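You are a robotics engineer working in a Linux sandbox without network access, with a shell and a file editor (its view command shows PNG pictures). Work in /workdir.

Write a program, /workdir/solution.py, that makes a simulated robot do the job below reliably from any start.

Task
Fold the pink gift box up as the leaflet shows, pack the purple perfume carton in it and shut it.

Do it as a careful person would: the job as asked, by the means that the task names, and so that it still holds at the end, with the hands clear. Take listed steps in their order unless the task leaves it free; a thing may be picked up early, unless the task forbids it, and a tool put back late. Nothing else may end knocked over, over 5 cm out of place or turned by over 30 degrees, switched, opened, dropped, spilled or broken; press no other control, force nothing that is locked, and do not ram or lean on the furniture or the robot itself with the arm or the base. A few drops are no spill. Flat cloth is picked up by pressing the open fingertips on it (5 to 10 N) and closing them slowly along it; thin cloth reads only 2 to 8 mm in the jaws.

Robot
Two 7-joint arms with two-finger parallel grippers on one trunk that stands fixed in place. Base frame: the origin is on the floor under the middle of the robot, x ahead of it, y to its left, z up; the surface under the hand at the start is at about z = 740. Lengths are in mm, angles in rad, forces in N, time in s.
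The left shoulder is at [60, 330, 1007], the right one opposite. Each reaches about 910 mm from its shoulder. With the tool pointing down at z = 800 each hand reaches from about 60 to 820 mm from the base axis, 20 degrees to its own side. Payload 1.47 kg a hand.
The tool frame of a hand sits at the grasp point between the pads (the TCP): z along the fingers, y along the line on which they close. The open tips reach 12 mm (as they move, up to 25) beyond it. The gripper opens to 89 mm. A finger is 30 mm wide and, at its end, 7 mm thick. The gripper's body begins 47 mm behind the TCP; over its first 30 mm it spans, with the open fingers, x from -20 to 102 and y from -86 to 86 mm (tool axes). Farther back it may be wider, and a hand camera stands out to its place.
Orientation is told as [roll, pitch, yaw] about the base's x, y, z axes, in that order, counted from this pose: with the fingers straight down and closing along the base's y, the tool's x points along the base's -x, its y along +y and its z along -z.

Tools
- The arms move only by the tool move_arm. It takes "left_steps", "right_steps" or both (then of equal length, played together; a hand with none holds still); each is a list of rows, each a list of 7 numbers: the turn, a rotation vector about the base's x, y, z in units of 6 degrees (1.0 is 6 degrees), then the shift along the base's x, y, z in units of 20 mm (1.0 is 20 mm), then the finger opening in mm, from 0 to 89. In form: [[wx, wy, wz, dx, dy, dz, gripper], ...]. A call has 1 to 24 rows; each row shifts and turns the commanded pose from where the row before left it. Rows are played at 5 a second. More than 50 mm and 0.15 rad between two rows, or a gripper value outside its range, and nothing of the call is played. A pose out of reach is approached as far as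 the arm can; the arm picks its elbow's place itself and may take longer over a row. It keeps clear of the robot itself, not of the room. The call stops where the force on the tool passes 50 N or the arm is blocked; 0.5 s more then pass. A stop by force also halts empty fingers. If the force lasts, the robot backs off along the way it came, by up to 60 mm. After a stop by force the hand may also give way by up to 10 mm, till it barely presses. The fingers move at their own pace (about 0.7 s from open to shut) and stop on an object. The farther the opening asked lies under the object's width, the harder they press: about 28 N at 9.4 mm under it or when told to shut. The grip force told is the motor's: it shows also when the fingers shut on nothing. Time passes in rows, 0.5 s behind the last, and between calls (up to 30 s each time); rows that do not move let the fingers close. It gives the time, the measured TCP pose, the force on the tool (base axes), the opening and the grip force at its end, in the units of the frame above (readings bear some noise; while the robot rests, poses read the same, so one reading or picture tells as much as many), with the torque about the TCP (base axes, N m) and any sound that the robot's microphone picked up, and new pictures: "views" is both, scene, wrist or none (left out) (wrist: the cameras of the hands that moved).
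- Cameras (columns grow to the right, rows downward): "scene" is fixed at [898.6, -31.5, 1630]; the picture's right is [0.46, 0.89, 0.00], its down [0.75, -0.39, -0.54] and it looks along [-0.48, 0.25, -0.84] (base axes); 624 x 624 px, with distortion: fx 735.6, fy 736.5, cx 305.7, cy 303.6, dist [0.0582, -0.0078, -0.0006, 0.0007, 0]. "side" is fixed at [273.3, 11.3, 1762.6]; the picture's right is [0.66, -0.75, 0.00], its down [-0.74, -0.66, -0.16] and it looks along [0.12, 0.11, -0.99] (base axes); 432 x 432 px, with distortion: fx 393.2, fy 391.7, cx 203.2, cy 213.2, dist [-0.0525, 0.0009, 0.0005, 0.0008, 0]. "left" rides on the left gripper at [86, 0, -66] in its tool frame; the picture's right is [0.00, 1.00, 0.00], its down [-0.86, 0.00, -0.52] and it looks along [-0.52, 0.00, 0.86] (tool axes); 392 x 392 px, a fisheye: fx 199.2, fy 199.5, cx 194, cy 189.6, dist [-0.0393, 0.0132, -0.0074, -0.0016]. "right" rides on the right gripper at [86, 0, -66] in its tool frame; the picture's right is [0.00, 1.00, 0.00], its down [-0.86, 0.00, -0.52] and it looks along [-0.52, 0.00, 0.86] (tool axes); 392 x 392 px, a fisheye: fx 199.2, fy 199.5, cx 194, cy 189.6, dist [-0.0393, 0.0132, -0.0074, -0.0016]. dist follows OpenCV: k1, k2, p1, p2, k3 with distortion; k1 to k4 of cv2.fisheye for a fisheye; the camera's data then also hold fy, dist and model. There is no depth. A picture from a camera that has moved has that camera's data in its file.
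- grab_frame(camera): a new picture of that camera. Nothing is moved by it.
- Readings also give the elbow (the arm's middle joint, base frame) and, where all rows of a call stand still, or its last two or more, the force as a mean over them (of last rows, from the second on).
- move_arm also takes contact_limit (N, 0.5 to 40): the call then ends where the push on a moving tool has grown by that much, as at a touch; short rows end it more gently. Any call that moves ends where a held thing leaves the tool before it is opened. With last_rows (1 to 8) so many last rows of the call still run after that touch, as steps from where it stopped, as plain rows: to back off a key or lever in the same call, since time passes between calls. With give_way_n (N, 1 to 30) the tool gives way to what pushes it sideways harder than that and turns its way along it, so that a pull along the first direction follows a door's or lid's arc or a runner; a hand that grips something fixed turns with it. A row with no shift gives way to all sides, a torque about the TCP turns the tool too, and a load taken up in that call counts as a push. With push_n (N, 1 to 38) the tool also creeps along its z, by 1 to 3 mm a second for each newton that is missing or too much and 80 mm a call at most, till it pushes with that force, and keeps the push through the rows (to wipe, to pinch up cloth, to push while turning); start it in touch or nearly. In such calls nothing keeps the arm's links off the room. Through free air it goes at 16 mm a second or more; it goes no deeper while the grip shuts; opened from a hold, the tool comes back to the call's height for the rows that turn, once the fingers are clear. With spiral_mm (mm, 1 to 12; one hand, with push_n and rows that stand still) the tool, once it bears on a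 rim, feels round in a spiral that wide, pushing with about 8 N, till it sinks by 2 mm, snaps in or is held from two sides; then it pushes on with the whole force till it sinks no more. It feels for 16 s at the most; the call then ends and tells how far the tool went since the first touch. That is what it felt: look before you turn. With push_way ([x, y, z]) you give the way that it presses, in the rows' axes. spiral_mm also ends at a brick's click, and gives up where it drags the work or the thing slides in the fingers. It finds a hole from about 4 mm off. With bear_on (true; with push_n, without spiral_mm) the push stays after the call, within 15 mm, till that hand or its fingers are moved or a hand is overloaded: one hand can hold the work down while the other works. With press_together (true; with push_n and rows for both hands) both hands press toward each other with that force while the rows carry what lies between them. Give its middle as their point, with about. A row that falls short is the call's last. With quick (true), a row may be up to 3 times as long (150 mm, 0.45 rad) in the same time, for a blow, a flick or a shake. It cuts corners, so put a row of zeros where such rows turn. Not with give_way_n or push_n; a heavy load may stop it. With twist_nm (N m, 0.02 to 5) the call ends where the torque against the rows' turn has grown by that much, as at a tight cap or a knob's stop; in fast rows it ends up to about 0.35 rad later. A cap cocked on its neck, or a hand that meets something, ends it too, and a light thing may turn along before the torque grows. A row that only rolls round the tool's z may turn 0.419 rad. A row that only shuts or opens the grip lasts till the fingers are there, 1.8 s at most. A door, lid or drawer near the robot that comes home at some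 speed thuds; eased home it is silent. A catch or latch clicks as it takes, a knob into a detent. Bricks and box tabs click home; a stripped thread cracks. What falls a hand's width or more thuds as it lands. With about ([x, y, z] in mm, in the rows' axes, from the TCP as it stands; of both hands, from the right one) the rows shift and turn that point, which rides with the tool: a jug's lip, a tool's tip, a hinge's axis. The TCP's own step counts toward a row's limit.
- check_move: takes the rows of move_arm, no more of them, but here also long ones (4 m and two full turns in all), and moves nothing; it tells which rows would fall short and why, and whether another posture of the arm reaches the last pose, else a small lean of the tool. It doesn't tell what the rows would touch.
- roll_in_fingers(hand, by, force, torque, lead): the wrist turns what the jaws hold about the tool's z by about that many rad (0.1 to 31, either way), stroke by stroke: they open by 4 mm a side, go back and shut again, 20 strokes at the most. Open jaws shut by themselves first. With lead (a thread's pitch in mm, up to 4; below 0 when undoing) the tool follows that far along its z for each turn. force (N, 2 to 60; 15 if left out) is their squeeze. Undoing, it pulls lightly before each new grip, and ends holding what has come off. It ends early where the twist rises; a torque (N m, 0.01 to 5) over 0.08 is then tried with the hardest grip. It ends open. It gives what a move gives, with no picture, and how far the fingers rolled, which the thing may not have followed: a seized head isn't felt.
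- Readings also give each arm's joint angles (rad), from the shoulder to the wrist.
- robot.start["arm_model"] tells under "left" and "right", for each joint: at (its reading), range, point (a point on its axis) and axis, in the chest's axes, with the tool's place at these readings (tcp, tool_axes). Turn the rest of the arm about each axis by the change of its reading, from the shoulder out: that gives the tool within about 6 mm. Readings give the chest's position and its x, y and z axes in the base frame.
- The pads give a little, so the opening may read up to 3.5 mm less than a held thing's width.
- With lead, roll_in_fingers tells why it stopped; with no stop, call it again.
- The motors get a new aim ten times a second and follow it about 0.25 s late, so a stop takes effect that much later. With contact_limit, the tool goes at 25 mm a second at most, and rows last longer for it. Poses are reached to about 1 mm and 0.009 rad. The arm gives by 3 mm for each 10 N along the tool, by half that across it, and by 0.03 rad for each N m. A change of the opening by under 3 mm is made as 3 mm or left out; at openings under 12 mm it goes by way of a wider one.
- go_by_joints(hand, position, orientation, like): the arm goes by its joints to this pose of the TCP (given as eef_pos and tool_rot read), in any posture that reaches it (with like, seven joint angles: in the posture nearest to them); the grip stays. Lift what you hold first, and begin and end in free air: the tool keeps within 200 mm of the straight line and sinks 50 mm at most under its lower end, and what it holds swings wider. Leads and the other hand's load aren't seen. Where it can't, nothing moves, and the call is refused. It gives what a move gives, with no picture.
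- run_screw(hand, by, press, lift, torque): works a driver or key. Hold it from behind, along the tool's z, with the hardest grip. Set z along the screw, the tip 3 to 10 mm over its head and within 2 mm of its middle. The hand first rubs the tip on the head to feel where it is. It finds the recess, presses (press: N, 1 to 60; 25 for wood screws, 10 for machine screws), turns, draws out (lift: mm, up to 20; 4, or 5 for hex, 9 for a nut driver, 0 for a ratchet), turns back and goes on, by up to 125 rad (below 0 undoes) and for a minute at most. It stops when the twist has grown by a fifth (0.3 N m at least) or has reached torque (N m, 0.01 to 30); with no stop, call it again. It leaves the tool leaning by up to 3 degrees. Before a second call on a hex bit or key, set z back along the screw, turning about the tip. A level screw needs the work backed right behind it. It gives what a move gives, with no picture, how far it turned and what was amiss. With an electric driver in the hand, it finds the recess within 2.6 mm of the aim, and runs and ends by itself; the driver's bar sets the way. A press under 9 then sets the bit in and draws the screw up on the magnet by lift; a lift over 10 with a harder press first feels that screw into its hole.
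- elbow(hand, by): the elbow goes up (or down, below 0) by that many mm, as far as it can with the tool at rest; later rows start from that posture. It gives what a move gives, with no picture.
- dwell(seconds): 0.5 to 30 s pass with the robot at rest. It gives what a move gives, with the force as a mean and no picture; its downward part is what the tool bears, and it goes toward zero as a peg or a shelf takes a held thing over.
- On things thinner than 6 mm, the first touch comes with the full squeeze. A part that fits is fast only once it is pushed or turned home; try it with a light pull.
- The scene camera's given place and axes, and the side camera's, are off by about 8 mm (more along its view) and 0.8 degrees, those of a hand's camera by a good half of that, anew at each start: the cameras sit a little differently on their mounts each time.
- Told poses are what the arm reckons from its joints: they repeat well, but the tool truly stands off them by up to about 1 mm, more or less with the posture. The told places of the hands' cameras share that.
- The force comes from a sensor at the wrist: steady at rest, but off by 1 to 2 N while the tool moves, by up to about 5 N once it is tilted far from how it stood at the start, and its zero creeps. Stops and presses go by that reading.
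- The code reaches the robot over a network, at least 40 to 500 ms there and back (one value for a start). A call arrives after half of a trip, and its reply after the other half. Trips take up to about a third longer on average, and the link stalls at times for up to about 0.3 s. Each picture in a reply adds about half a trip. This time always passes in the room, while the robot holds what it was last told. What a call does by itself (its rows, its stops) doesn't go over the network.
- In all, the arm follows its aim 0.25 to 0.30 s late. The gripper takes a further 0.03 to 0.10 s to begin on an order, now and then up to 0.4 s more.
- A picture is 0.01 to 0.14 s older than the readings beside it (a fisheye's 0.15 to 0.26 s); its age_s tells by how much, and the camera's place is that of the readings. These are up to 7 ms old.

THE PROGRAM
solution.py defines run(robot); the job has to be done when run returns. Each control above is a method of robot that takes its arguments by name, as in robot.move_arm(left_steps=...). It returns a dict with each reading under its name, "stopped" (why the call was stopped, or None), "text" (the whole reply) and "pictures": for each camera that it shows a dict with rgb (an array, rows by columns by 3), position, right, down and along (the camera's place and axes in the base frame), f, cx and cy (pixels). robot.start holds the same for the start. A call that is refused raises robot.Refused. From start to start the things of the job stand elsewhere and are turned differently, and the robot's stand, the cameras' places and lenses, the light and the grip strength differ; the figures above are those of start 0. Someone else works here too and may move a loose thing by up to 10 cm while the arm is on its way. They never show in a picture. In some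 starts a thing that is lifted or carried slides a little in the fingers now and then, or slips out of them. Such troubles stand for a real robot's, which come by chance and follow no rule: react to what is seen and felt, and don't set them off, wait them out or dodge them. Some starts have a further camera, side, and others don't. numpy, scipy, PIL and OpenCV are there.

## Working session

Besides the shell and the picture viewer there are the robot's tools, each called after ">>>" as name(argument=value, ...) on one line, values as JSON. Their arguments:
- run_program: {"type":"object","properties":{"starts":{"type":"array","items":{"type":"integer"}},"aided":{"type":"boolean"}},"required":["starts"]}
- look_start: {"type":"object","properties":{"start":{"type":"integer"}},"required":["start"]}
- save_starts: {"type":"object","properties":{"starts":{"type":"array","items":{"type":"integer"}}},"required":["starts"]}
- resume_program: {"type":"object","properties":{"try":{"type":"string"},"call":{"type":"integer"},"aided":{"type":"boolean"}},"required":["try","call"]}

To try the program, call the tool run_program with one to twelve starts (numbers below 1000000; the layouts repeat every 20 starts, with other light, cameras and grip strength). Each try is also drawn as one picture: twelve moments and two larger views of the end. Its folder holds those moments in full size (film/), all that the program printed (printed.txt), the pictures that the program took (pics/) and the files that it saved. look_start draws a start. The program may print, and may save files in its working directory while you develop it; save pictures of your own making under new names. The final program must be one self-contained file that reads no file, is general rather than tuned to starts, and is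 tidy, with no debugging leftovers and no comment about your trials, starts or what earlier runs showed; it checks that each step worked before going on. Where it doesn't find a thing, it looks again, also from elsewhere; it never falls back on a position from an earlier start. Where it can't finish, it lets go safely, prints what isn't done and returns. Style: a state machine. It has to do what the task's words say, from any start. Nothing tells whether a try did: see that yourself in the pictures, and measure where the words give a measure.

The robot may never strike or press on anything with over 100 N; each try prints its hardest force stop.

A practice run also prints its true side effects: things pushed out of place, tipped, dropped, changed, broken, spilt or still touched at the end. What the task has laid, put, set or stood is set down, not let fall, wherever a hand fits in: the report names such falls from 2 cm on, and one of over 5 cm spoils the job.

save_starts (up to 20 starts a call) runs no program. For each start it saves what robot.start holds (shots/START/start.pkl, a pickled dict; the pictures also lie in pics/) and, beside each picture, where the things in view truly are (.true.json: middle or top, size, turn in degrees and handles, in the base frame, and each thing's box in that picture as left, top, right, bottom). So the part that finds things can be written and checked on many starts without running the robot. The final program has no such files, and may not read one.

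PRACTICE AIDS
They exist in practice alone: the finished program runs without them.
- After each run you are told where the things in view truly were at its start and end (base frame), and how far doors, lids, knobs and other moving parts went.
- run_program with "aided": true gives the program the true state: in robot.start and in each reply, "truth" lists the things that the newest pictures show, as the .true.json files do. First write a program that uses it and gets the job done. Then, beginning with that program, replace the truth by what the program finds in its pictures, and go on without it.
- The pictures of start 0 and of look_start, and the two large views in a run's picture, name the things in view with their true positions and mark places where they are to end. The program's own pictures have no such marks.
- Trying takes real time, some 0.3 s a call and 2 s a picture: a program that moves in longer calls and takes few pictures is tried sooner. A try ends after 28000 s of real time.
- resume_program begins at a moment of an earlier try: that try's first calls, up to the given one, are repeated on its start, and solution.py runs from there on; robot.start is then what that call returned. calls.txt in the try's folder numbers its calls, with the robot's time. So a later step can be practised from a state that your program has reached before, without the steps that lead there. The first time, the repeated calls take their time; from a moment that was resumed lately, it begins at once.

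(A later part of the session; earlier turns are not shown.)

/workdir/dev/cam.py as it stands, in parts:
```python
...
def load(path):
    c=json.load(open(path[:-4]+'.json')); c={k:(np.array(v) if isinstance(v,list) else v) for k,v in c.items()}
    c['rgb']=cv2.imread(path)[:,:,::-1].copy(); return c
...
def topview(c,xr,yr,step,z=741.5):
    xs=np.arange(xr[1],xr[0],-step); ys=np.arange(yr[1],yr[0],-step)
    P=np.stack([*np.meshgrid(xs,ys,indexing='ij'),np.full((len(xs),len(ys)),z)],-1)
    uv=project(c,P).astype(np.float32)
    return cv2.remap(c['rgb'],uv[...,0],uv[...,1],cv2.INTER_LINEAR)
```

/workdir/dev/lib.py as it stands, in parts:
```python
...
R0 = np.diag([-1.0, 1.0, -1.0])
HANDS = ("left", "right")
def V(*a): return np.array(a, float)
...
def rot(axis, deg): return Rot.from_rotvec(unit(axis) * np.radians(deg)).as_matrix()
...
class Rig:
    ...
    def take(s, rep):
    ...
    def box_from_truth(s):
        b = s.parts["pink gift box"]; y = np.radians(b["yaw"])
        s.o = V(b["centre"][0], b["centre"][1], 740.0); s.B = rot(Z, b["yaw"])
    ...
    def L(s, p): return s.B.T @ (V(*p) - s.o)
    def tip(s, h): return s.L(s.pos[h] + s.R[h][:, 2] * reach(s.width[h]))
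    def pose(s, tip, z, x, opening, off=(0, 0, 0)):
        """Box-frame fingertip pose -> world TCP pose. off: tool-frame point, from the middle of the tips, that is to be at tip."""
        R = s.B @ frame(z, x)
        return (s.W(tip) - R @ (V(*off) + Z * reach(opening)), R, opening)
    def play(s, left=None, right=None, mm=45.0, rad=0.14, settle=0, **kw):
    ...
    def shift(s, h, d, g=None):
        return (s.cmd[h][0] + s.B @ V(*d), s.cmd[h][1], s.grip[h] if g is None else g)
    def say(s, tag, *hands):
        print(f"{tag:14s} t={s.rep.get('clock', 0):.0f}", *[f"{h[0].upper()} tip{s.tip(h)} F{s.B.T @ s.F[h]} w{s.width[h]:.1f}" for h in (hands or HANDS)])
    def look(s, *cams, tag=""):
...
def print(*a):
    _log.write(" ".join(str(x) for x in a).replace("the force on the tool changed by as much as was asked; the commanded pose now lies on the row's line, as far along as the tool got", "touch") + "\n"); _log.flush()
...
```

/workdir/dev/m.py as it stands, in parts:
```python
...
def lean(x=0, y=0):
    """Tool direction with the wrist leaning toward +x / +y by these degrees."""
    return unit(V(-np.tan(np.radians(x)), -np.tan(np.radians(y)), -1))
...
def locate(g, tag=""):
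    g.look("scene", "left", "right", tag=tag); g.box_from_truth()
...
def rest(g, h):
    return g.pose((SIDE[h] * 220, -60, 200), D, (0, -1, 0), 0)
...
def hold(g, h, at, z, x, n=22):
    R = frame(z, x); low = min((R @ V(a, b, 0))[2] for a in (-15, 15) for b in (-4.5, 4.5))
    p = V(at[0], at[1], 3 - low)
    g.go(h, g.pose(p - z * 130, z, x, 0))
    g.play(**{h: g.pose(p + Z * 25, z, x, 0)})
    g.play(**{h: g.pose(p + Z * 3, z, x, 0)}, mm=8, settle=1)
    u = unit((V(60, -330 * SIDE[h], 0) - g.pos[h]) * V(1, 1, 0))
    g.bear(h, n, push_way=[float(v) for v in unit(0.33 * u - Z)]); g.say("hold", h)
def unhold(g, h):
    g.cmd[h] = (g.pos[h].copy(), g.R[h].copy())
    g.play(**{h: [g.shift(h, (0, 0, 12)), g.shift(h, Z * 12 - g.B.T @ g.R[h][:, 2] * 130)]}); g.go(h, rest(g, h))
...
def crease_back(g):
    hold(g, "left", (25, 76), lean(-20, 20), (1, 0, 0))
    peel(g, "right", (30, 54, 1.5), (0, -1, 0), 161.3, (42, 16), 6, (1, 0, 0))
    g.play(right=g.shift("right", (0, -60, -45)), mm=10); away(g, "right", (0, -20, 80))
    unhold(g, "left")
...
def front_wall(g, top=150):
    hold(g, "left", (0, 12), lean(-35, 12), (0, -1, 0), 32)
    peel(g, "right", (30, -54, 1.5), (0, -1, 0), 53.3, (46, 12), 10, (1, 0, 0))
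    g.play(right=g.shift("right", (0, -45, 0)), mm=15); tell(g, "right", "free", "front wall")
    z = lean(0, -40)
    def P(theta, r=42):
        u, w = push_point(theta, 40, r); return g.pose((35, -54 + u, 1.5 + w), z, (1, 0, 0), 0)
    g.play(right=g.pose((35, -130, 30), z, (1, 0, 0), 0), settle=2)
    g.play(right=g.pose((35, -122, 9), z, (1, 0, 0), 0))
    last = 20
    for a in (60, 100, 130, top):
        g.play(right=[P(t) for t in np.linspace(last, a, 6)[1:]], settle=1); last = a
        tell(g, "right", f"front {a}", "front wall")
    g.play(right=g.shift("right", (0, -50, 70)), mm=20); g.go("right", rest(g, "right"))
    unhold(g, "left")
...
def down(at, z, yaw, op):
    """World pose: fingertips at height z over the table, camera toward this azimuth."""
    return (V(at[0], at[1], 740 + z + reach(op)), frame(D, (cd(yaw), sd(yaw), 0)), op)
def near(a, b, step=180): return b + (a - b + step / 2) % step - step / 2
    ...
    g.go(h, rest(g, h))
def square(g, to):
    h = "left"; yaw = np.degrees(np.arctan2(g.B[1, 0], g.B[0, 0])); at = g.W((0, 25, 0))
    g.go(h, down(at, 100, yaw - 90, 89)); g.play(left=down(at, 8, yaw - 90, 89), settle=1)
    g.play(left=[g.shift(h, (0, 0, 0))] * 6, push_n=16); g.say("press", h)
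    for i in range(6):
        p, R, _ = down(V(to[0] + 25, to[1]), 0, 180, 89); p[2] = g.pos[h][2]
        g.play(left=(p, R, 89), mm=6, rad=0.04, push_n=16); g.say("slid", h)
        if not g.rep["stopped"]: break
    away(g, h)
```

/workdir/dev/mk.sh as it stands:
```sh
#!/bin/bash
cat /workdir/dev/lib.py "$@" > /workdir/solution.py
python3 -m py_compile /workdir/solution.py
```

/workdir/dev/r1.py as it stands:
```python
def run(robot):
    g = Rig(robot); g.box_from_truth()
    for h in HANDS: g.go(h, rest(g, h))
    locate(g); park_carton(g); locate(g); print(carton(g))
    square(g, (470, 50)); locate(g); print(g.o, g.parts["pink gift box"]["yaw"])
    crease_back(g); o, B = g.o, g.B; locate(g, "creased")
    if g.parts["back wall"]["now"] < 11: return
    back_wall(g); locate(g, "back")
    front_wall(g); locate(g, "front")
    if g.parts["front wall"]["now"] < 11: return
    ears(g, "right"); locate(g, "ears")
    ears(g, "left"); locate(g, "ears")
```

```bash
cd /workdir
cat dev/cam.py; python3 - <<'E'
import json,glob,pickle,numpy as np
for s in range(20):
    T={}
    for f in glob.glob(f'shots/{s}/pics/*.true.json'):
        for t in json.load(open(f))['things']: T[t['name']]=t
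    st=pickle.load(open(f'shots/{s}/start.pkl','rb'))
    b=T.get('pink gift box');c=T.get('purple perfume carton')
    print(s,b and (b['centre'][:2],b['yaw']),c and (c['centre'][:2],c['yaw']),[n for n in T if 'gift' not in n and 'carton' not in n],list(st['pictures']),np.round(st['left_eef_pos']),np.round(st['right_eef_pos']))
E
```

```text
import numpy as np, cv2, json, pickle
def load(path):
    c=json.load(open(path[:-4]+'.json')); c={k:(np.array(v) if isinstance(v,list) else v) for k,v in c.items()}
    c['rgb']=cv2.imread(path)[:,:,::-1].copy(); return c
def project(c,P):
    d=np.asarray(P,float)-c['position']; x,y,z=d@c['right'],d@c['down'],d@c['along']; k=c['dist']
    if c['model']=='fisheye':
        r=np.hypot(x,y)+1e-9; t=np.arctan2(r,z); s=t*(1+k[0]*t**2+k[1]*t**4+k[2]*t**6+k[3]*t**8)/r; u,v=x*s,y*s
    else:
        a,b=x/z,y/z; r2=a*a+b*b; s=1+k[0]*r2+k[1]*r2**2+k[4]*r2**3
        u=a*s+2*k[2]*a*b+k[3]*(r2+2*a*a); v=b*s+k[2]*(r2+2*b*b)+2*k[3]*a*b
    return np.stack([c['f']*u+c['cx'],c['fy']*v+c['cy']],-1)
def topview(c,xr,yr,step,z=741.5):
    xs=np.arange(xr[1],xr[0],-step); ys=np.arange(yr[1],yr[0],-step)
    P=np.stack([*np.meshgrid(xs,ys,indexing='ij'),np.full((len(xs),len(ys)),z)],-1)
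    uv=project(c,P).astype(np.float32)
    return cv2.remap(c['rgb'],uv[...,0],uv[...,1],cv2.INTER_LINEAR)
0 ([391.0, 222.0], -70.0) ([378.0, -50.0], -135.0) [] ['scene', 'right', 'left', 'side'] [ 423.  482. 1007.] [ 462.  -34. 1042.]
1 ([429.0, 80.0], 27.0) ([372.0, -173.0], 172.0) [] ['scene', 'right', 'left', 'side'] [ 431.  169. 1048.] [ 528. -212.  989.]
2 ([455.0, 133.0], -44.0) ([473.0, -112.0], 38.0) [] ['scene', 'right', 'left', 'side'] [541. 323. 991.] [ 441. -141. 1057.]
3 ([475.0, 142.0], -97.0) ([557.0, -112.0], 21.0) [] ['scene', 'right', 'left', 'side'] [ 408.  219. 1082.] [ 514.  -88. 1018.]
4 ([444.0, 110.0], -45.0) ([497.0, -155.0], 174.0) [] ['scene', 'right', 'left', 'side'] [ 417.  200. 1084.] [ 439. -146. 1012.]
5 ([432.0, 45.0], -81.0) ([492.0, -238.0], -143.0) [] ['scene', 'right', 'left', 'side'] [ 442.  137. 1025.] [ 432. -167. 1056.]
6 ([421.0, 216.0], -59.0) ([470.0, -132.0], 45.0) [] ['scene', 'right', 'left', 'side'] [508. 429. 998.] [547. -91. 999.]
7 ([462.0, 150.0], -96.0) ([602.0, -80.0], -132.0) [] ['scene', 'right', 'left', 'side'] [ 408.  219. 1059.] [457. -70. 980.]
8 ([437.0, 188.0], -82.0) ([510.0, -57.0], 7.0) [] ['scene', 'right', 'left', 'side'] [ 387.  254. 1082.] [ 388.  -49. 1062.]
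9 ([402.0, 72.0], -122.0) ([447.0, -282.0], 95.0) [] ['scene', 'right', 'left', 'side'] [ 436.  154. 1029.] [ 517. -242. 1008.]
10 ([386.0, 130.0], -98.0) ([412.0, -139.0], -118.0) [] ['scene', 'right', 'left', 'side'] [ 463.  268. 1032.] [ 446. -124. 1056.]
11 ([413.0, -12.0], -79.0) ([567.0, -280.0], 107.0) [] ['scene', 'right', 'left', 'side'] [ 451.  102. 1029.] [ 373. -274. 1082.]
12 ([496.0, 246.0], -108.0) ([542.0, -98.0], 39.0) [] ['scene', 'right', 'left', 'side'] [508. 431. 988.] [561. -29. 975.]
13 ([494.0, 101.0], -73.0) ([555.0, -170.0], -164.0) [] ['scene', 'right', 'left', 'side'] [ 442.  255. 1003.] [ 440. -145. 1045.]
14 ([479.0, 66.0], -34.0) ([460.0, -214.0], 6.0) [] ['scene', 'right', 'left', 'side'] [ 408.  219. 1084.] [ 435. -157. 1026.]
15 ([364.0, -49.0], -97.0) ([442.0, -322.0], -57.0) [] ['scene', 'right', 'left', 'side'] [460.  53. 978.] [ 443. -310. 1005.]
16 ([376.0, 27.0], -46.0) ([387.0, -323.0], 102.0) [] ['scene', 'right', 'left', 'side'] [438. 149. 999.] [ 542. -282. 1009.]
17 ([527.0, 14.0], -68.0) ([532.0, -295.0], -4.0) [] ['scene', 'right', 'left', 'side'] [ 373.  120. 1077.] [ 481. -232. 1011.]
18 ([392.0, 183.0], -118.0) ([505.0, -245.0], -57.0) [] ['scene', 'right', 'left', 'side'] [ 451.  270. 1010.] [ 372. -124. 1079.]
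19 ([475.0, 153.0], -106.0) ([490.0, -96.0], -170.0) [] ['scene', 'right', 'left', 'side'] [ 437.  307. 1043.] [ 388.  -52. 1055.]
```

```bash
cd /workdir; cat > dev/tv.py <<'E'
import sys; sys.path.insert(0,'/workdir/dev')
from cam import *
import glob
ims=[]
for s in range(20):
    c=load(glob.glob(f'/workdir/shots/{s}/pics/*scene.png')[0])
    im=topview(c,(100,900),(-500,600),3.4).copy()
    for x in range(200,900,100): cv2.line(im,(0,int((900-x)/3.4)),(8,int((900-x)/3.4)),(255,255,0))
    for y in range(-400,600,200): cv2.line(im,(int((600-y)/3.4),228),(int((600-y)/3.4),236),(255,255,0))
    cv2.putText(im,str(s),(12,18),0,0.6,(0,255,0),2); ims.append(im)
cv2.imwrite('/tmp/tv.jpg',np.vstack([np.hstack(ims[i:i+5]) for i in range(0,20,5)])[:,:,::-1])
E
python3 dev/tv.py
```

```text
(no output)
```

View /tmp/tv.jpg

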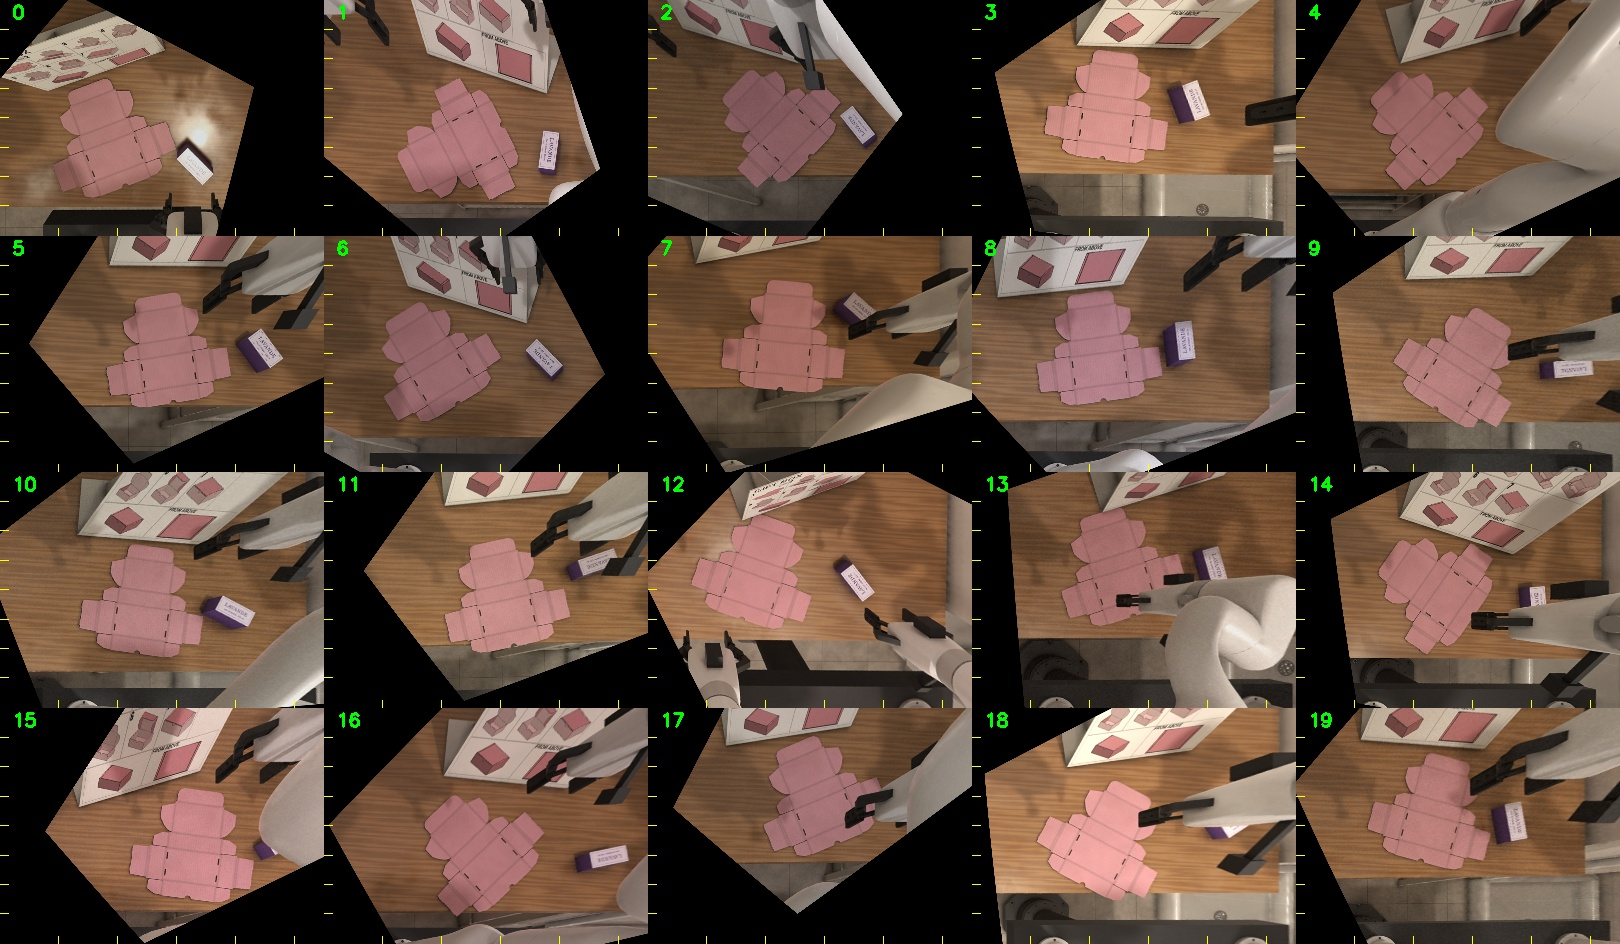

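```bash
cd /workdir; cat > dev/e8.py <<'E'
def run(robot):
    g = Rig(robot); g.box_from_truth()
    for h in HANDS: g.go(h, rest(g, h))
    h = "left"; cam = (0, -1, 0)
    def drag(h, d, n, tag):
        g.play(**{h: [g.shift(h, (0, 0, 0))] * 8}, push_n=n); g.say("press", h)
        for i in range(3):
            g.play(**{h: g.shift(h, d)}, mm=3, push_n=n); t = g.tip(h); F = g.B.T @ g.F[h]
            g.take(robot.grab_frame(camera="scene")); print(tag, t, F, "box", g.L(g.parts["pink gift box"]["centre"]), g.parts["pink gift box"]["yaw"])
        g.play(**{h: g.shift(h, (0, 0, 15))}); g.play(**{h: g.shift(h, (0, 0, 40))})
    for op, n in ((89, 12), (0, 12)):
        g.go(h, g.pose((0, 25, 60), D, cam, op)); g.play(left=g.pose((0, 25, 6), D, cam, op), settle=3)
        drag(h, (-15, 0, 0), n, f"free {op}"); g.look("left", "scene"); g.box_from_truth()
    hold(g, "left", (-60, 0), lean(-35, 0), cam, 38)
    for op in (89, 0):
        g.go("right", g.pose((110, 0, 60), D, cam, op)); g.play(right=g.pose((110, 0, 6), D, cam, op), settle=3)
        drag("right", (0, 8, 0), 8, f"held {op}")
    g.go("right", rest(g, "right")); unhold(g, "left"); locate(g)
    cam = (-1, 0, 0)
    g.go("left", g.pose((-226, 0, 60), D, cam, 84)); g.play(left=g.pose((-226, 0, 0.7), D, cam, 84), mm=10, settle=2)
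    g.play(left=g.shift("left", (9, 0, 0)), mm=2, settle=2); g.say("at end", "left")
    g.play(left=g.shift("left", (0, 0, 0), 70), settle=4, views="wrist"); g.say("tabs", "left"); print(g.rep["left_grasp_force"])
    g.play(left=(g.cmd["left"][0] + V(0, 20, 0), rot(Z, 20) @ g.cmd["left"][1], 70), mm=5, rad=0.04, settle=1); g.say("turned", "left"); g.look("left", "scene")
E
dev/mk.sh dev/m.py dev/e8.py
```

```text
(no output)
```

>>> run_program(starts=[5], aided=true)

```text
start 5: the program ran to its end; ended at 113 s after 72 calls; force stops 0; side effects: none; picture: runs/021_start5/film.png
truly, at the start (base frame, mm): pink gift box middle [432.0, 45.0, 741.0], turned -81.0 degrees; purple perfume carton middle [492.0, -238.0, 758.0], turned -143.0 degrees; pink gift box inside top [436.0, 46.0, 743.0], turned -81.0 degrees; pink gift box left outer wall middle [412.0, 164.0, 741.0], turned to -0.0 degrees (shut 90.0, open 0.0); pink gift box left back ear middle [491.0, 170.0, 741.0], turned to 0.0 degrees (shut 90.0, open 0.0); pink gift box left wall top middle [407.0, 193.0, 741.0], turned to 0.0 degrees (shut 90.0, open 0.0); pink gift box left inner wall middle [403.0, 222.0, 741.0], turned to 0.0 degrees (shut 90.0, open 0.0); pink gift box back wall middle [511.0, 59.0, 741.0], turned to -0.0 degrees (shut 90.0, open 0.0); pink gift box left front ear middle [335.0, 144.0, 741.0], turned to -0.0 degrees (shut 90.0, open 0.0); pink gift box left lid wing middle [574.0, 171.0, 741.0], turned to 0.0 degrees (shut 90.0, open 0.0); pink gift box front wall middle [353.0, 32.0, 741.0], turned to 0.0 degrees (shut 90.0, open 0.0); pink gift box right inner wall middle [461.0, -131.0, 741.0], turned to 0.0 degrees (shut 90.0, open 0.0);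 pink gift box right wall top middle [456.0, -102.0, 741.0], turned to 0.0 degrees (shut 90.0, open 0.0); pink gift box lid middle [589.0, 71.0, 741.0], turned to -0.0 degrees (shut 90.0, open 0.0); pink gift box right outer wall middle [451.0, -73.0, 741.0], turned to -0.0 degrees (shut 90.0, open 0.0); pink gift box right front ear middle [372.0, -79.0, 741.0], turned to -0.0 degrees (shut 90.0, open 0.0)
truly, at the end (base frame, mm): pink gift box middle [428.0, 104.0, 742.0], turned -81.0 degrees; purple perfume carton middle [492.0, -238.0, 758.0], turned -143.0 degrees; pink gift box inside top [432.0, 105.0, 743.0], turned -81.0 degrees; pink gift box left inner wall middle [399.0, 281.0, 742.0], turned to 0.0 degrees (shut 90.0, open 0.0); pink gift box left wall top middle [404.0, 252.0, 742.0], turned to 0.0 degrees (shut 90.0, open 0.0); pink gift box left outer wall middle [409.0, 223.0, 742.0], turned to 0.0 degrees (shut 90.0, open 0.0); pink gift box left back ear middle [488.0, 229.0, 742.0], turned to 0.0 degrees (shut 90.0, open 0.0); pink gift box left front ear middle [332.0, 204.0, 742.0], turned to 0.0 degrees (shut 90.0, open 0.0); pink gift box left lid wing middle [570.0, 230.0, 742.0], turned to 0.0 degrees (shut 90.0, open 0.0); pink gift box right inner wall middle [457.0, -72.0, 742.0], turned to 0.1 degrees (shut 90.0, open 0.0); pink gift box right wall top middle [453.0, -43.0, 742.0], turned to -0.0 degrees (shut 90.0, open 0.0); pink gift box right front ear middle [369.0, -20.0, 742.0], turned to 0.0 degrees (shut 90.0, open 0.0); pink gift box right outer wall middle [448.0, -14.0, 742.0], turned to 0.0 degrees (shut 90.0, open 0.0); pink gift box back wall middle [508.0, 117.0, 742.0], turned to -0.0 degrees (shut 90.0, open 0.0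); pink gift box front wall middle [349.0, 91.0, 742.0], turned to 0.0 degrees (shut 90.0, open 0.0); pink gift box right back ear middle [525.0, 5.0, 742.0], turned to 0.0 degrees (shut 90.0, open 0.0)
truly, parts that move: pink gift box left outer wall turns from 90 (shut) to 0 (open) degrees: -0 at the start, -0 to -0 on the way, 0 at the end; pink gift box left back ear turns from 90 (shut) to 0 (open) degrees: 0 at the start, 0 to 0 on the way, 0 at the end; pink gift box left wall top turns from 90 (shut) to 0 (open) degrees: 0 at the start, 0 to 0 on the way, 0 at the end; pink gift box left inner wall turns from 90 (shut) to 0 (open) degrees: 0 at the start, 0 to 0 on the way, 0 at the end; pink gift box back wall turns from 90 (shut) to 0 (open) degrees: -0 at the start, -0 to -0 on the way, -0 at the end; pink gift box left front ear turns from 90 (shut) to 0 (open) degrees: -0 at the start, -0 to -0 on the way, 0 at the end; pink gift box left lid wing turns from 90 (shut) to 0 (open) degrees: 0 at the start, 0 to 0 on the way, 0 at the end; pink gift box front wall turns from 90 (shut) to 0 (open) degrees: 0 at the start, 0 to 0 on the way, 0 at the end
```

```bash
cd /workdir; dev/lg
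```

```text
/workdir/runs/021_start5/
press          t=9 L tip[-0.2 25.4  2.6] F[-2.7 -3.4 12.1] w89.2
free 89 [-9.9 26.1  1.9] [ 3.1 -1.1 10.5] box [-5.9  0.9  1. ] -81.0
free 89 [-23.8  26.9   1.6] [ 4.6 -1.4 12.7] box [-16.9   1.7   1. ] -81.0
free 89 [-39.6  27.3   1.6] [ 4.2 -0.7 12.4] box [-29.9   2.7   1. ] -81.0
   STOPPED: stopped in row 1 (left hand): the held thing left the tool; the commanded pose is now the measured one
  >   box (array([-31.1,   1.9,   2. ]), -81.0, 0)
press          t=23 L tip[ 0.6 25.7  2.3] F[-3.2 -3.7 12.3] w0.0
free 0 [-8.5 26.6  2.5] [ 3.9 -1.7 12. ] box [-6.8  2.1  1. ] -81.0
free 0 [-24.3  26.6   2.5] [ 4.2 -1.1 10.1] box [-18.8   3.    1. ] -81.0
free 0 [-39.3  26.8   2.5] [3.6 0.  9.5] box [-30.8   3.9   1. ] -81.0
  >   box (array([-31.8,   4. ,   1. ]), -81.0, 0)
hold           t=50 L tip[-60.8  -0.9   3.8] F[-1.5 -6.9 42.5] w0.0
press          t=56 R tip[109.5   0.3   3.1] F[ 1.6 -2.8  8.3] w89.2
held 89 [109.1   7.5   3.2] [ 0.2 -3.3  5.6] box [0. 0. 1.] -81.0
held 89 [108.9  15.1   3.2] [-0.1 -4.2  7.8] box [0. 0. 1.] -81.0
held 89 [108.6  22.9   3. ] [ 0.3 -3.4  5.7] box [0. 0. 1.] -81.0
press          t=68 R tip[108.9   0.1   2.9] F[ 1.3 -3.4  7.8] w0.0
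held 0 [108.3   7.4   3.1] [-0.  -3.9  7.1] box [0. 0. 1.] -81.0
held 0 [108.4  15.5   3.1] [ 0.7 -3.9  7.3] box [0. 0. 1.] -81.0
held 0 [108.4  22.8   3. ] [ 0.2 -3.9  8. ] box [0. 0. 1.] -81.0
  >   box (array([-2.3, -1.7,  2. ]), -81.0, 0)
at end         t=107 L tip[-216.7    0.     0.6] F[-0.1  0.  -0.3] w83.6
   STOPPED: stopped in row 5 (left hand): the held thing left the tool; the commanded pose is now the measured one
tabs           t=110 L tip[-217.2    0.7    0.1] F[-0.2 -0.2 -0.2] w70.3
0.8
turned         t=112 L tip[-236.9    4.1    0.4] F[ 0.2 -0.1 -0.3] w69.9
  >   box (array([6.2, 1. , 2. ]), -81.0, 0)
```

```bash
cd /workdir; python3 - <<'E'
s=open('dev/m.py').read()
old=s[s.index('def square('):]
new='''def yaw_of(g): return np.degrees(np.arctan2(g.B[1, 0], g.B[0, 0]))
def drag(g, shift, turn):
    h = "left"; yaw = yaw_of(g); at = g.o.copy()
    az = min((yaw - 90, yaw + 90), key=lambda a: abs(near(a + turn / 2, -100, 360) + 100))
    g.go(h, down(at, 90, az, 89)); g.play(left=down(at, 7, az, 89), settle=1)
    g.play(left=[g.shift(h, (0, 0, 0))] * 6, push_n=12); g.say("press", h)
    p0, R0_ = g.cmd[h]
    legs = max(1, int(np.ceil(abs(turn) / 7)))
    way = [(p0 + shift * k / legs + Y * (0 if k == legs else 20 * (-1) ** (k + 1)), rot(Z, turn * k / legs) @ R0_, 89) for k in range(1, legs + 1)]
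    for i in range(0, legs, 4):
        g.play(left=[(V(p[0], p[1], g.pos[h][2]), R, o) for p, R, o in way[i:i + 4]], mm=8, push_n=12); g.say("slid", h)
    g.play(left=g.shift(h, (0, 0, 10))); g.play(left=g.shift(h, (0, 0, 100)))
def square(g, to):
    for i in range(5):
        turn = near(-90 - yaw_of(g), 0, 360); shift = V(to[0] - g.o[0], to[1] - g.o[1], 0)
        print("square", g.o, yaw_of(g))
        if abs(turn) < 5 and np.linalg.norm(shift) < 15: break
        drag(g, shift * 1.2, np.clip(turn * 1.3, -75, 75)); locate(g)
    g.go("left", rest(g, "left"))
'''
s=s.replace(old,new)
open('dev/m.py','w').write(s)
E
cat > dev/e9.py <<'E'
def run(robot):
    g = Rig(robot); g.box_from_truth()
    g.go("right", (V(350, -330, 1000), R0, 0))
    square(g, (g.o[0] - 30, g.o[1] + 20))
E
dev/mk.sh dev/m.py dev/e9.py
cat > dev/lg <<'E'
#!/bin/bash
for d in $(ls -d /workdir/runs/*/ | tail -${1:-1}); do echo $d; cat $d/log.txt; done
E
```

```text
(no output)
```

>>> run_program(starts=[1,14], aided=true)

```text
start 1: the program ran to its end; ended at 99 s after 56 calls; force stops 0; side effects: none; picture: runs/022_start1/film.png
truly, at the start (base frame, mm): pink gift box middle [429.0, 80.0, 741.0], turned 27.0 degrees; purple perfume carton middle [372.0, -173.0, 758.0], turned 172.0 degrees; pink gift box inside top [427.0, 83.0, 743.0], turned 27.0 degrees; pink gift box back wall middle [392.0, 152.0, 741.0], turned to -0.0 degrees (shut 90.0, open 0.0); pink gift box right back ear middle [494.0, 202.0, 741.0], turned to 0.0 degrees (shut 90.0, open 0.0); pink gift box lid middle [356.0, 222.0, 741.0], turned to -0.0 degrees (shut 90.0, open 0.0); pink gift box right lid wing middle [446.0, 269.0, 741.0], turned to 0.0 degrees (shut 90.0, open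 0.0); pink gift box right outer wall middle [536.0, 134.0, 741.0], turned to -0.0 degrees (shut 90.0, open 0.0); pink gift box right wall top middle [562.0, 148.0, 741.0], turned to 0.0 degrees (shut 90.0, open 0.0); pink gift box front wall middle [465.0, 8.0, 741.0], turned to 0.0 degrees (shut 90.0, open 0.0); pink gift box left front ear middle [364.0, -42.0, 741.0], turned to -0.0 degrees (shut 90.0, open 0.0); pink gift box left back ear middle [292.0, 98.0, 741.0], turned to 0.0 degrees (shut 90.0, open 0.0); pink gift box right inner wall middle [588.0, 161.0, 741.0], turned to 0.0 degrees (shut 90.0, open 0.0); gift box leaflet middle [738.0, 8.0, 873.0], turned -108.0 degrees; pink gift box tuck flap middle [322.0, 289.0, 741.0], turned to -0.0 degrees (shut 90.0, open 0.0); pink gift box left lid wing middle [265.0, 176.0, 741.0], turned to 0.0 degrees (shut 90.0, open 0.0)
truly, at the end (base frame, mm): pink gift box middle [401.0, 98.0, 742.0], turned -79.0 degrees; purple perfume carton middle [372.0, -173.0, 758.0], turned 172.0 degrees; pink gift box inside top [405.0, 99.0, 743.0], turned -79.0 degrees; pink gift box left inner wall middle [367.0, 274.0, 742.0], turned to -0.0 degrees (shut 90.0, open 0.0); pink gift box left wall top middle [372.0, 245.0, 742.0], turned to 0.0 degrees (shut 90.0, open 0.0); pink gift box left front ear middle [302.0, 194.0, 742.0], turned to 0.1 degrees (shut 90.0, open 0.0); pink gift box left outer wall middle [378.0, 216.0, 742.0], turned to 0.0 degrees (shut 90.0, open 0.0); pink gift box left back ear middle [457.0, 224.0, 742.0], turned to 0.1 degrees (shut 90.0, open 0.0); pink gift box front wall middle [322.0, 82.0, 742.0], turned to 0.1 degrees (shut 90.0, open 0.0); pink gift box left lid wing middle [539.0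, 228.0, 742.0], turned to 0.0 degrees (shut 90.0, open 0.0); pink gift box back wall middle [480.0, 113.0, 741.0], turned to -0.0 degrees (shut 90.0, open 0.0); pink gift box right inner wall middle [435.0, -78.0, 742.0], turned to -0.0 degrees (shut 90.0, open 0.0); pink gift box lid middle [558.0, 128.0, 742.0], turned to 0.0 degrees (shut 90.0, open 0.0); pink gift box right wall top middle [430.0, -49.0, 742.0], turned to -0.0 degrees (shut 90.0, open 0.0); pink gift box right front ear middle [345.0, -29.0, 742.0], turned to 0.1 degrees (shut 90.0, open 0.0); pink gift box right outer wall middle [424.0, -20.0, 742.0], turned to 0.1 degrees (shut 90.0, open 0.0)
truly, parts that move: pink gift box back wall turns from 90 (shut) to 0 (open) degrees: -0 at the start, -0 to -0 on the way, -0 at the end; pink gift box right back ear turns from 90 (shut) to 0 (open) degrees: 0 at the start, 0 to 0.1 on the way, 0.1 at the end; pink gift box lid turns from 90 (shut) to 0 (open) degrees: -0 at the start, -0 to -0 on the way, 0 at the end; pink gift box right lid wing turns from 90 (shut) to 0 (open) degrees: 0 at the start, 0 to 0 on the way, 0 at the end; pink gift box right outer wall turns from 90 (shut) to 0 (open) degrees: -0 at the start, -0 to 0.1 on the way, 0.1 at the end; pink gift box right wall top turns from 90 (shut) to 0 (open) degrees: 0 at the start, 0 to 0 on the way, -0 at the end; pink gift box front wall turns from 90 (shut) to 0 (open) degrees: 0 at the start, 0 to 0.1 on the way, 0.1 at the end; pink gift box left front ear turns from 90 (shut) to 0 (open) degrees: -0 at the start, -0 to 0.1 on the way, 0.1 at the end

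start 14: the program ran to its end; ended at 83 s after 52 calls; force stops 0; side effects: none; picture: runs/022_start14/film.png
truly, at the start (base frame, mm): pink gift box middle [479.0, 66.0, 741.0], turned -34.0 degrees; purple perfume carton middle [460.0, -214.0, 758.0], turned 6.0 degrees; pink gift box inside top [482.0, 70.0, 743.0], turned -34.0 degrees; pink gift box right front ear middle [528.0, -63.0, 741.0], turned to -0.0 degrees (shut 90.0, open 0.0); pink gift box front wall middle [434.0, 0.0, 741.0], turned to 0.0 degrees (shut 90.0, open 0.0); pink gift box left back ear middle [431.0, 196.0, 741.0], turned to 0.0 degrees (shut 90.0, open 0.0); pink gift box left wall top middle [356.0, 151.0, 741.0], turned to 0.0 degrees (shut 90.0, open 0.0); pink gift box left lid wing middle [487.0, 256.0, 741.0], turned to 0.0 degrees (shut 90.0, open 0.0); pink gift box left outer wall middle [380.0, 134.0, 741.0], turned to -0.0 degrees (shut 90.0, open 0.0); pink gift box left inner wall middle [332.0, 168.0, 741.0], turned to 0.0 degrees (shut 90.0, open 0.0); pink gift box right outer wall middle [578.0, -1.0, 741.0], turned to -0.0 degrees (shut 90.0, open 0.0); pink gift box right wall top middle [603.0, -18.0, 741.0], turned to 0.0 degrees (shut 90.0, open 0.0); pink gift box right inner wall middle [627.0, -35.0, 741.0], turned to 0.0 degrees (shut 90.0, open 0.0); pink gift box back wall middle [525.0, 133.0, 741.0], turned to -0.0 degrees (shut 90.0, open 0.0); pink gift box left front ear middle [341.0, 65.0, 741.0], turned to -0.0 degrees (shut 90.0, open 0.0); pink gift box lid middle [570.0, 198.0, 741.0], turned to -0.0 degrees (shut 90.0, open 0.0)
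truly, at the end (base frame, mm): pink gift box middle [452.0, 83.0, 742.0], turned -78.0 degrees; purple perfume carton middle [460.0, -214.0, 758.0], turned 6.0 degrees; pink gift box inside top [456.0, 84.0, 743.0], turned -78.0 degrees; pink gift box left inner wall middle [416.0, 259.0, 742.0], turned to 0.0 degrees (shut 90.0, open 0.0); pink gift box left wall top middle [422.0, 230.0, 742.0], turned to 0.0 degrees (shut 90.0, open 0.0); pink gift box left front ear middle [352.0, 179.0, 742.0], turned to 0.1 degrees (shut 90.0, open 0.0); pink gift box left outer wall middle [428.0, 201.0, 742.0], turned to 0.1 degrees (shut 90.0, open 0.0); pink gift box left back ear middle [507.0, 210.0, 742.0], turned to 0.1 degrees (shut 90.0, open 0.0); pink gift box front wall middle [373.0, 67.0, 742.0], turned to 0.1 degrees (shut 90.0, open 0.0); pink gift box left lid wing middle [589.0, 215.0, 742.0], turned to 0.0 degrees (shut 90.0, open 0.0); pink gift box back wall middle [531.0, 100.0, 741.0], turned to -0.0 degrees (shut 90.0, open 0.0); pink gift box right inner wall middle [488.0, -92.0, 742.0], turned to -0.0 degrees (shut 90.0, open 0.0); pink gift box lid middle [608.0, 115.0, 742.0], turned to 0.0 degrees (shut 90.0, open 0.0); pink gift box right front ear middle [397.0, -44.0, 742.0], turned to 0.0 degrees (shut 90.0, open 0.0); pink gift box right wall top middle [482.0, -63.0, 742.0], turned to -0.0 degrees (shut 90.0, open 0.0); pink gift box right outer wall middle [476.0, -34.0, 742.0], turned to 0.0 degrees (shut 90.0, open 0.0)
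truly, parts that move: pink gift box right front ear turns from 90 (shut) to 0 (open) degrees: -0 at the start, -0 to -0 on the way, 0 at the end; pink gift box front wall turns from 90 (shut) to 0 (open) degrees: 0 at the start, 0 to 0.1 on the way, 0.1 at the end; pink gift box left back ear turns from 90 (shut) to 0 (open) degrees: 0 at the start, 0 to 0.1 on the way, 0.1 at the end; pink gift box left wall top turns from 90 (shut) to 0 (open) degrees: 0 at the start, 0 to 0 on the way, 0 at the end; pink gift box left lid wing turns from 90 (shut) to 0 (open) degrees: 0 at the start, 0 to 0 on the way, 0 at the end; pink gift box left outer wall turns from 90 (shut) to 0 (open) degrees: -0 at the start, -0 to 0.1 on the way, 0.1 at the end; pink gift box left inner wall turns from 90 (shut) to 0 (open) degrees: 0 at the start, 0 to 0 on the way, 0 at the end; pink gift box right outer wall turns from 90 (shut) to 0 (open) degrees: -0 at the start, -0 to 0.1 on the way, 0 at the end
```

```bash
cd /workdir; dev/lg 2
```

```text
/workdir/runs/022_start1/
square [429.  80. 740.] 27.0
press          t=21 L tip[0.3 0.4 2.8] F[-2.6  4.8 12.3] w89.1
slid           t=25 L tip[-14.8  -3.9   0. ] F[1.4 3.6 9. ] w91.1
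slid           t=30 L tip[-24.    9.   -0.5] F[3.1 3.  9.9] w91.7
slid           t=34 L tip[-23.6  33.8   0.1] F[-1.1 -3.6  8.9] w90.8
   STOPPED: stopped in row 1 (left hand): the held thing left the tool; the commanded pose is now the measured one
  >   box (array([-17.8,  15.8,   2. ]), -18.0, 0)
square [406.  86. 740.] -18.0
press          t=40 L tip[1.  0.7 2.5] F[-2.4  1.8 11.5] w89.1
slid           t=45 L tip[  3.  -12.2   1.6] F[-0.9  3.5 10.3] w91.1
   STOPPED: stopped in row 12 (left hand): the held thing left the tool; the commanded pose is now the measured one
slid           t=48 L tip[-1.8 -4.4  3.3] F[-0.6  0.2  2.3] w89.1
slid           t=51 L tip[-8.8 11.3  3. ] F[ 0.4 -3.9 12.3] w90.1
  >   box (array([-10.8,  -2.4,   2. ]), -45.0, 0)
square [395.  87. 740.] -45.00000000000001
press          t=59 L tip[0.3 0.1 2.8] F[-2.5 -0.8 10.3] w89.1
slid           t=63 L tip[11.3 -4.7  2.7] F[-3.5  3.5 11.6] w89.8
slid           t=68 L tip[ 7.3 -2.3  2.8] F[-4.2  2.2 10.6] w89.1
slid           t=70 L tip[-3.3 11.2  2.4] F[ 2.1 -1.8  9.1] w90.4
  >   box (array([-0.7, 13.4,  2. ]), -67.0, 0)
square [404.  97. 740.] -66.99999999999999
press          t=77 L tip[ 1.3 -0.2  2.7] F[-1.9 -2.7 11.3] w89.1
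slid           t=82 L tip[13.6 -8.6  2.9] F[-3.3  0.7  7.8] w90.1
slid           t=83 L tip[ 1.6 -5.3  2.6] F[ 2.8 -0.6  9.1] w90.1
  >   box (array([ 1.1, -2.6,  2. ]), -76.0, 0)
square [402.  95. 740.] -76.0
press          t=90 L tip[ 0.8 -0.4  2.5] F[-3.7 -2.2 11.8] w89.1
slid           t=93 L tip[-1.7 -1.1  2.5] F[ 3.6 -0.7  9.3] w89.8
  >   box (array([-3.2, -0.2,  2. ]), -79.0, 0)
/workdir/runs/022_start14/
square [479.  66. 740.] -34.00000000000001
press          t=18 L tip[ 1.1 -0.4  3.4] F[-1.8  0.6 10.3] w89.2
slid           t=23 L tip[ -2.1 -13.2   3.2] F[-2.   5.4 12.3] w89.6
slid           t=28 L tip[-19.5 -18.6   3.4] F[-2.1  4.1 11.9] w89.6
slid           t=32 L tip[-38.8  -6.7   3.1] F[ 2.8 -2.3  8.6] w90.0
  >   box (array([-24.7,  -4.6,   2. ]), -64.0, 0)
square [456.  76. 740.] -64.0
press          t=40 L tip[0.5 0.3 3.4] F[-2.4 -2.5 10.7] w89.2
slid           t=44 L tip[ 4.8 -6.9  3.2] F[-5.7  2.1 11.9] w90.0
slid           t=45 L tip[-8.2 -4.2  2.8] F[4.  0.5 8.8] w90.0
   STOPPED: stopped in row 1 (left hand): the held thing left the tool; the commanded pose is now the measured one
  >   box (array([-6.7, -2.3,  2. ]), -73.0, 0)
square [451.  81. 740.] -73.0
press          t=53 L tip[0.8 0.8 3.4] F[-2.8 -2.2 11.8] w89.2
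slid           t=57 L tip[-7.6  3.3  2.8] F[-5.7  0.7 14.3] w90.0
  >   box (array([-13.8,   6.3,   1. ]), -76.0, 0)
square [453.  96. 740.] -76.0
press          t=64 L tip[1.1 0.2 3.7] F[-2.5 -3.5 10.7] w89.2
slid           t=68 L tip[15.8 -5.   3.2] F[ 2.6  0.8 10.2] w89.6
  >   box (array([10.7, -2.7,  1. ]), -77.0, 0)
square [453.  85. 740.] -77.0
press          t=75 L tip[0.6 0.5 3.4] F[-3.2 -2.  11.1] w89.2
slid           t=78 L tip[ 2.5 -2.1  3.2] F[2.8 0.8 9.6] w90.0
  >   box (array([ 1.7, -1.4,  2. ]), -78.0, 0)
```

```bash
cd /workdir
python3 - <<'E'
s=open('dev/m.py').read()
s=s.replace("(42, 16), 6","(42, 16), 10").replace("(46, 12), 10","(46, 12), 12")
s=s.replace("abs(turn) / 7","abs(turn) / 9").replace("np.clip(turn * 1.3, -75, 75)","np.clip(turn * 2, -100, 100)").replace("abs(turn) < 5 and np.linalg.norm(shift) < 15","abs(turn) < 8 and np.linalg.norm(shift) < 15")
s=s.replace("lean(-20, 20), (1, 0, 0))","lean(-20, 20), (1, 0, 0), 32)")
open('dev/m.py','w').write(s)
E
dev/mk.sh dev/m.py dev/r1.py
```

```text
(no output)
```

>>> run_program(starts=[3], aided=true)

```text
start 3: the program ran to its end; ended at 107 s after 55 calls; force stops 0; side effects: none; picture: runs/023_start3/film.png
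truly, at the start (base frame, mm): pink gift box middle [475.0, 142.0, 741.0], turned -97.0 degrees; purple perfume carton middle [557.0, -112.0, 758.0], turned 21.0 degrees; pink gift box inside top [479.0, 142.0, 743.0], turned -97.0 degrees; pink gift box right inner wall middle [452.0, -36.0, 741.0], turned to 0.0 degrees (shut 90.0, open 0.0); pink gift box right wall top middle [456.0, -7.0, 741.0], turned to 0.0 degrees (shut 90.0, open 0.0); pink gift box right back ear middle [539.0, 19.0, 741.0], turned to 0.0 degrees (shut 90.0, open 0.0); pink gift box right outer wall middle [460.0, 23.0, 741.0], turned to -0.0 degrees (shut 90.0, open 0.0); pink gift box right lid wing middle [622.0, 21.0, 741.0], turned to 0.0 degrees (shut 90.0, open 0.0); pink gift box right front ear middle [382.0, 40.0, 741.0], turned to -0.0 degrees (shut 90.0, open 0.0); pink gift box left front ear middle [411.0, 265.0, 741.0], turned to -0.0 degrees (shut 90.0, open 0.0); pink gift box front wall middle [396.0, 152.0, 741.0], turned to 0.0 degrees (shut 90.0, open 0.0); pink gift box left outer wall middle [491.0, 261.0, 741.0], turned to -0.0 degrees (shut 90.0, open 0.0); pink gift box back wall middle [555.0, 132.0, 741.0], turned to -0.0 degrees (shut 90.0, open 0.0); pink gift box left wall top middle [494.0, 291.0, 741.0], turned to 0.0 degrees (shut 90.0, open 0.0); pink gift box left inner wall middle [498.0, 320.0, 741.0], turned to 0.0 degrees (shut 90.0, open 0.0); pink gift box lid middle [633.0, 122.0, 741.0], turned to -0.0 degrees (shut 90.0, open 0.0)
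truly, at the end (base frame, mm): pink gift box middle [465.0, 60.0, 741.0], turned -89.0 degrees; purple perfume carton middle [466.0, -264.0, 758.0], turned 0.0 degrees; pink gift box inside top [469.0, 60.0, 743.0], turned -89.0 degrees; pink gift box left inner wall middle [460.0, 239.0, 743.0], turned to -0.0 degrees (shut 90.0, open 0.0); pink gift box right inner wall middle [469.0, -119.0, 743.0], turned to -0.0 degrees (shut 90.0, open 0.0); pink gift box left wall top middle [461.0, 210.0, 742.0], turned to -0.0 degrees (shut 90.0, open 0.0); pink gift box right wall top middle [469.0, -90.0, 742.0], turned to -0.0 degrees (shut 90.0, open 0.0); pink gift box left front ear middle [383.0, 171.0, 742.0], turned to 0.0 degrees (shut 90.0, open 0.0); pink gift box left outer wall middle [462.0, 180.0, 742.0], turned to 1.0 degrees (shut 90.0, open 0.0); pink gift box right front ear middle [388.0, -55.0, 742.0], turned to 0.0 degrees (shut 90.0, open 0.0); pink gift box right outer wall middle [468.0, -60.0, 742.0], turned to 1.0 degrees (shut 90.0, open 0.0); pink gift box left back ear middle [541.0, 175.0, 746.0], turned to 0.3 degrees (shut 90.0, open 0.0); pink gift box right back ear middle [546.0, -51.0, 746.0], turned to 0.4 degrees (shut 90.0, open 0.0); pink gift box front wall middle [385.0, 58.0, 742.0], turned to 0.6 degrees (shut 90.0, open 0.0); pink gift box left lid wing middle [621.0, 165.0, 760.0], turned to 0.0 degrees (shut 90.0, open 0.0); pink gift box right lid wing middle [626.0, -37.0, 760.0], turned to 0.1 degrees (shut 90.0, open 0.0)
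truly, parts that move: pink gift box right inner wall turns from 90 (shut) to 0 (open) degrees: 0 at the start, 0 to 0 on the way, -0 at the end; pink gift box right wall top turns from 90 (shut) to 0 (open) degrees: 0 at the start, 0 to 0 on the way, -0 at the end; pink gift box right back ear turns from 90 (shut) to 0 (open) degrees: 0 at the start, 0 to 0.4 on the way, 0.4 at the end; pink gift box right outer wall turns from 90 (shut) to 0 (open) degrees: -0 at the start, -0 to 3.8 on the way, 1 at the end; pink gift box right lid wing turns from 90 (shut) to 0 (open) degrees: 0 at the start, 0 to 0.1 on the way, 0.1 at the end; pink gift box right front ear turns from 90 (shut) to 0 (open) degrees: -0 at the start, -0 to -0 on the way, 0 at the end; pink gift box left front ear turns from 90 (shut) to 0 (open) degrees: -0 at the start, -0 to -0 on the way, 0 at the end; pink gift box front wall turns from 90 (shut) to 0 (open) degrees: 0 at the start, 0 to 8.4 on the way, 0.6 at the end
```

```bash
cd /workdir; dev/lg
```

```text
/workdir/runs/023_start3/
  >   box (array([0., 0., 1.]), -97.0, 0)
grip 52.0 16.9
weight [ 0.  -0.3 -2.4]
   STOPPED: stopped in row 4 (right hand): the force on the tool changed by as much as was asked; the commanded pose now l
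set            t=28 R tip[404.7  40.1  15.6] F[ 0.3 -0.1 -2.3] w52.0
  >   box (array([0., 0., 1.]), -97.0, 0)
(array([ 466., -264.,  740.]), 0.0)
square [475. 142. 740.] -97.0
press          t=51 L tip[0.3 0.3 2.7] F[-1.1 -4.7 11.7] w89.2
slid           t=54 L tip[107.7   9.9   2.7] F[-4.3  0.6 11.3] w89.5
  >   box (array([88.1,  4.8,  2. ]), -89.0, 0)
square [469.  54. 740.] -89.00000000000001
  >   box (array([0., 0., 2.]), -89.0, 0)
[469.  54. 740.] -89.0
hold           t=69 L tip[24.6 75.5  7.1] F[-1.  -3.4 35.8] w0.0
edge           t=85 R tip[ 29.1 -83.5   3.2] F[  3.3 -13.    5.9] w44.9
peeled [ 29.1 -40.  112.6] [ 0.  -5.1  2.1] [8.4, 39.8, 0.2, 3.8, -0.0, None]
  > creased FW=1 LOW=1 ROW=1 box (array([-6.1, -3.9,  1. ]), -89.0, 0)
```

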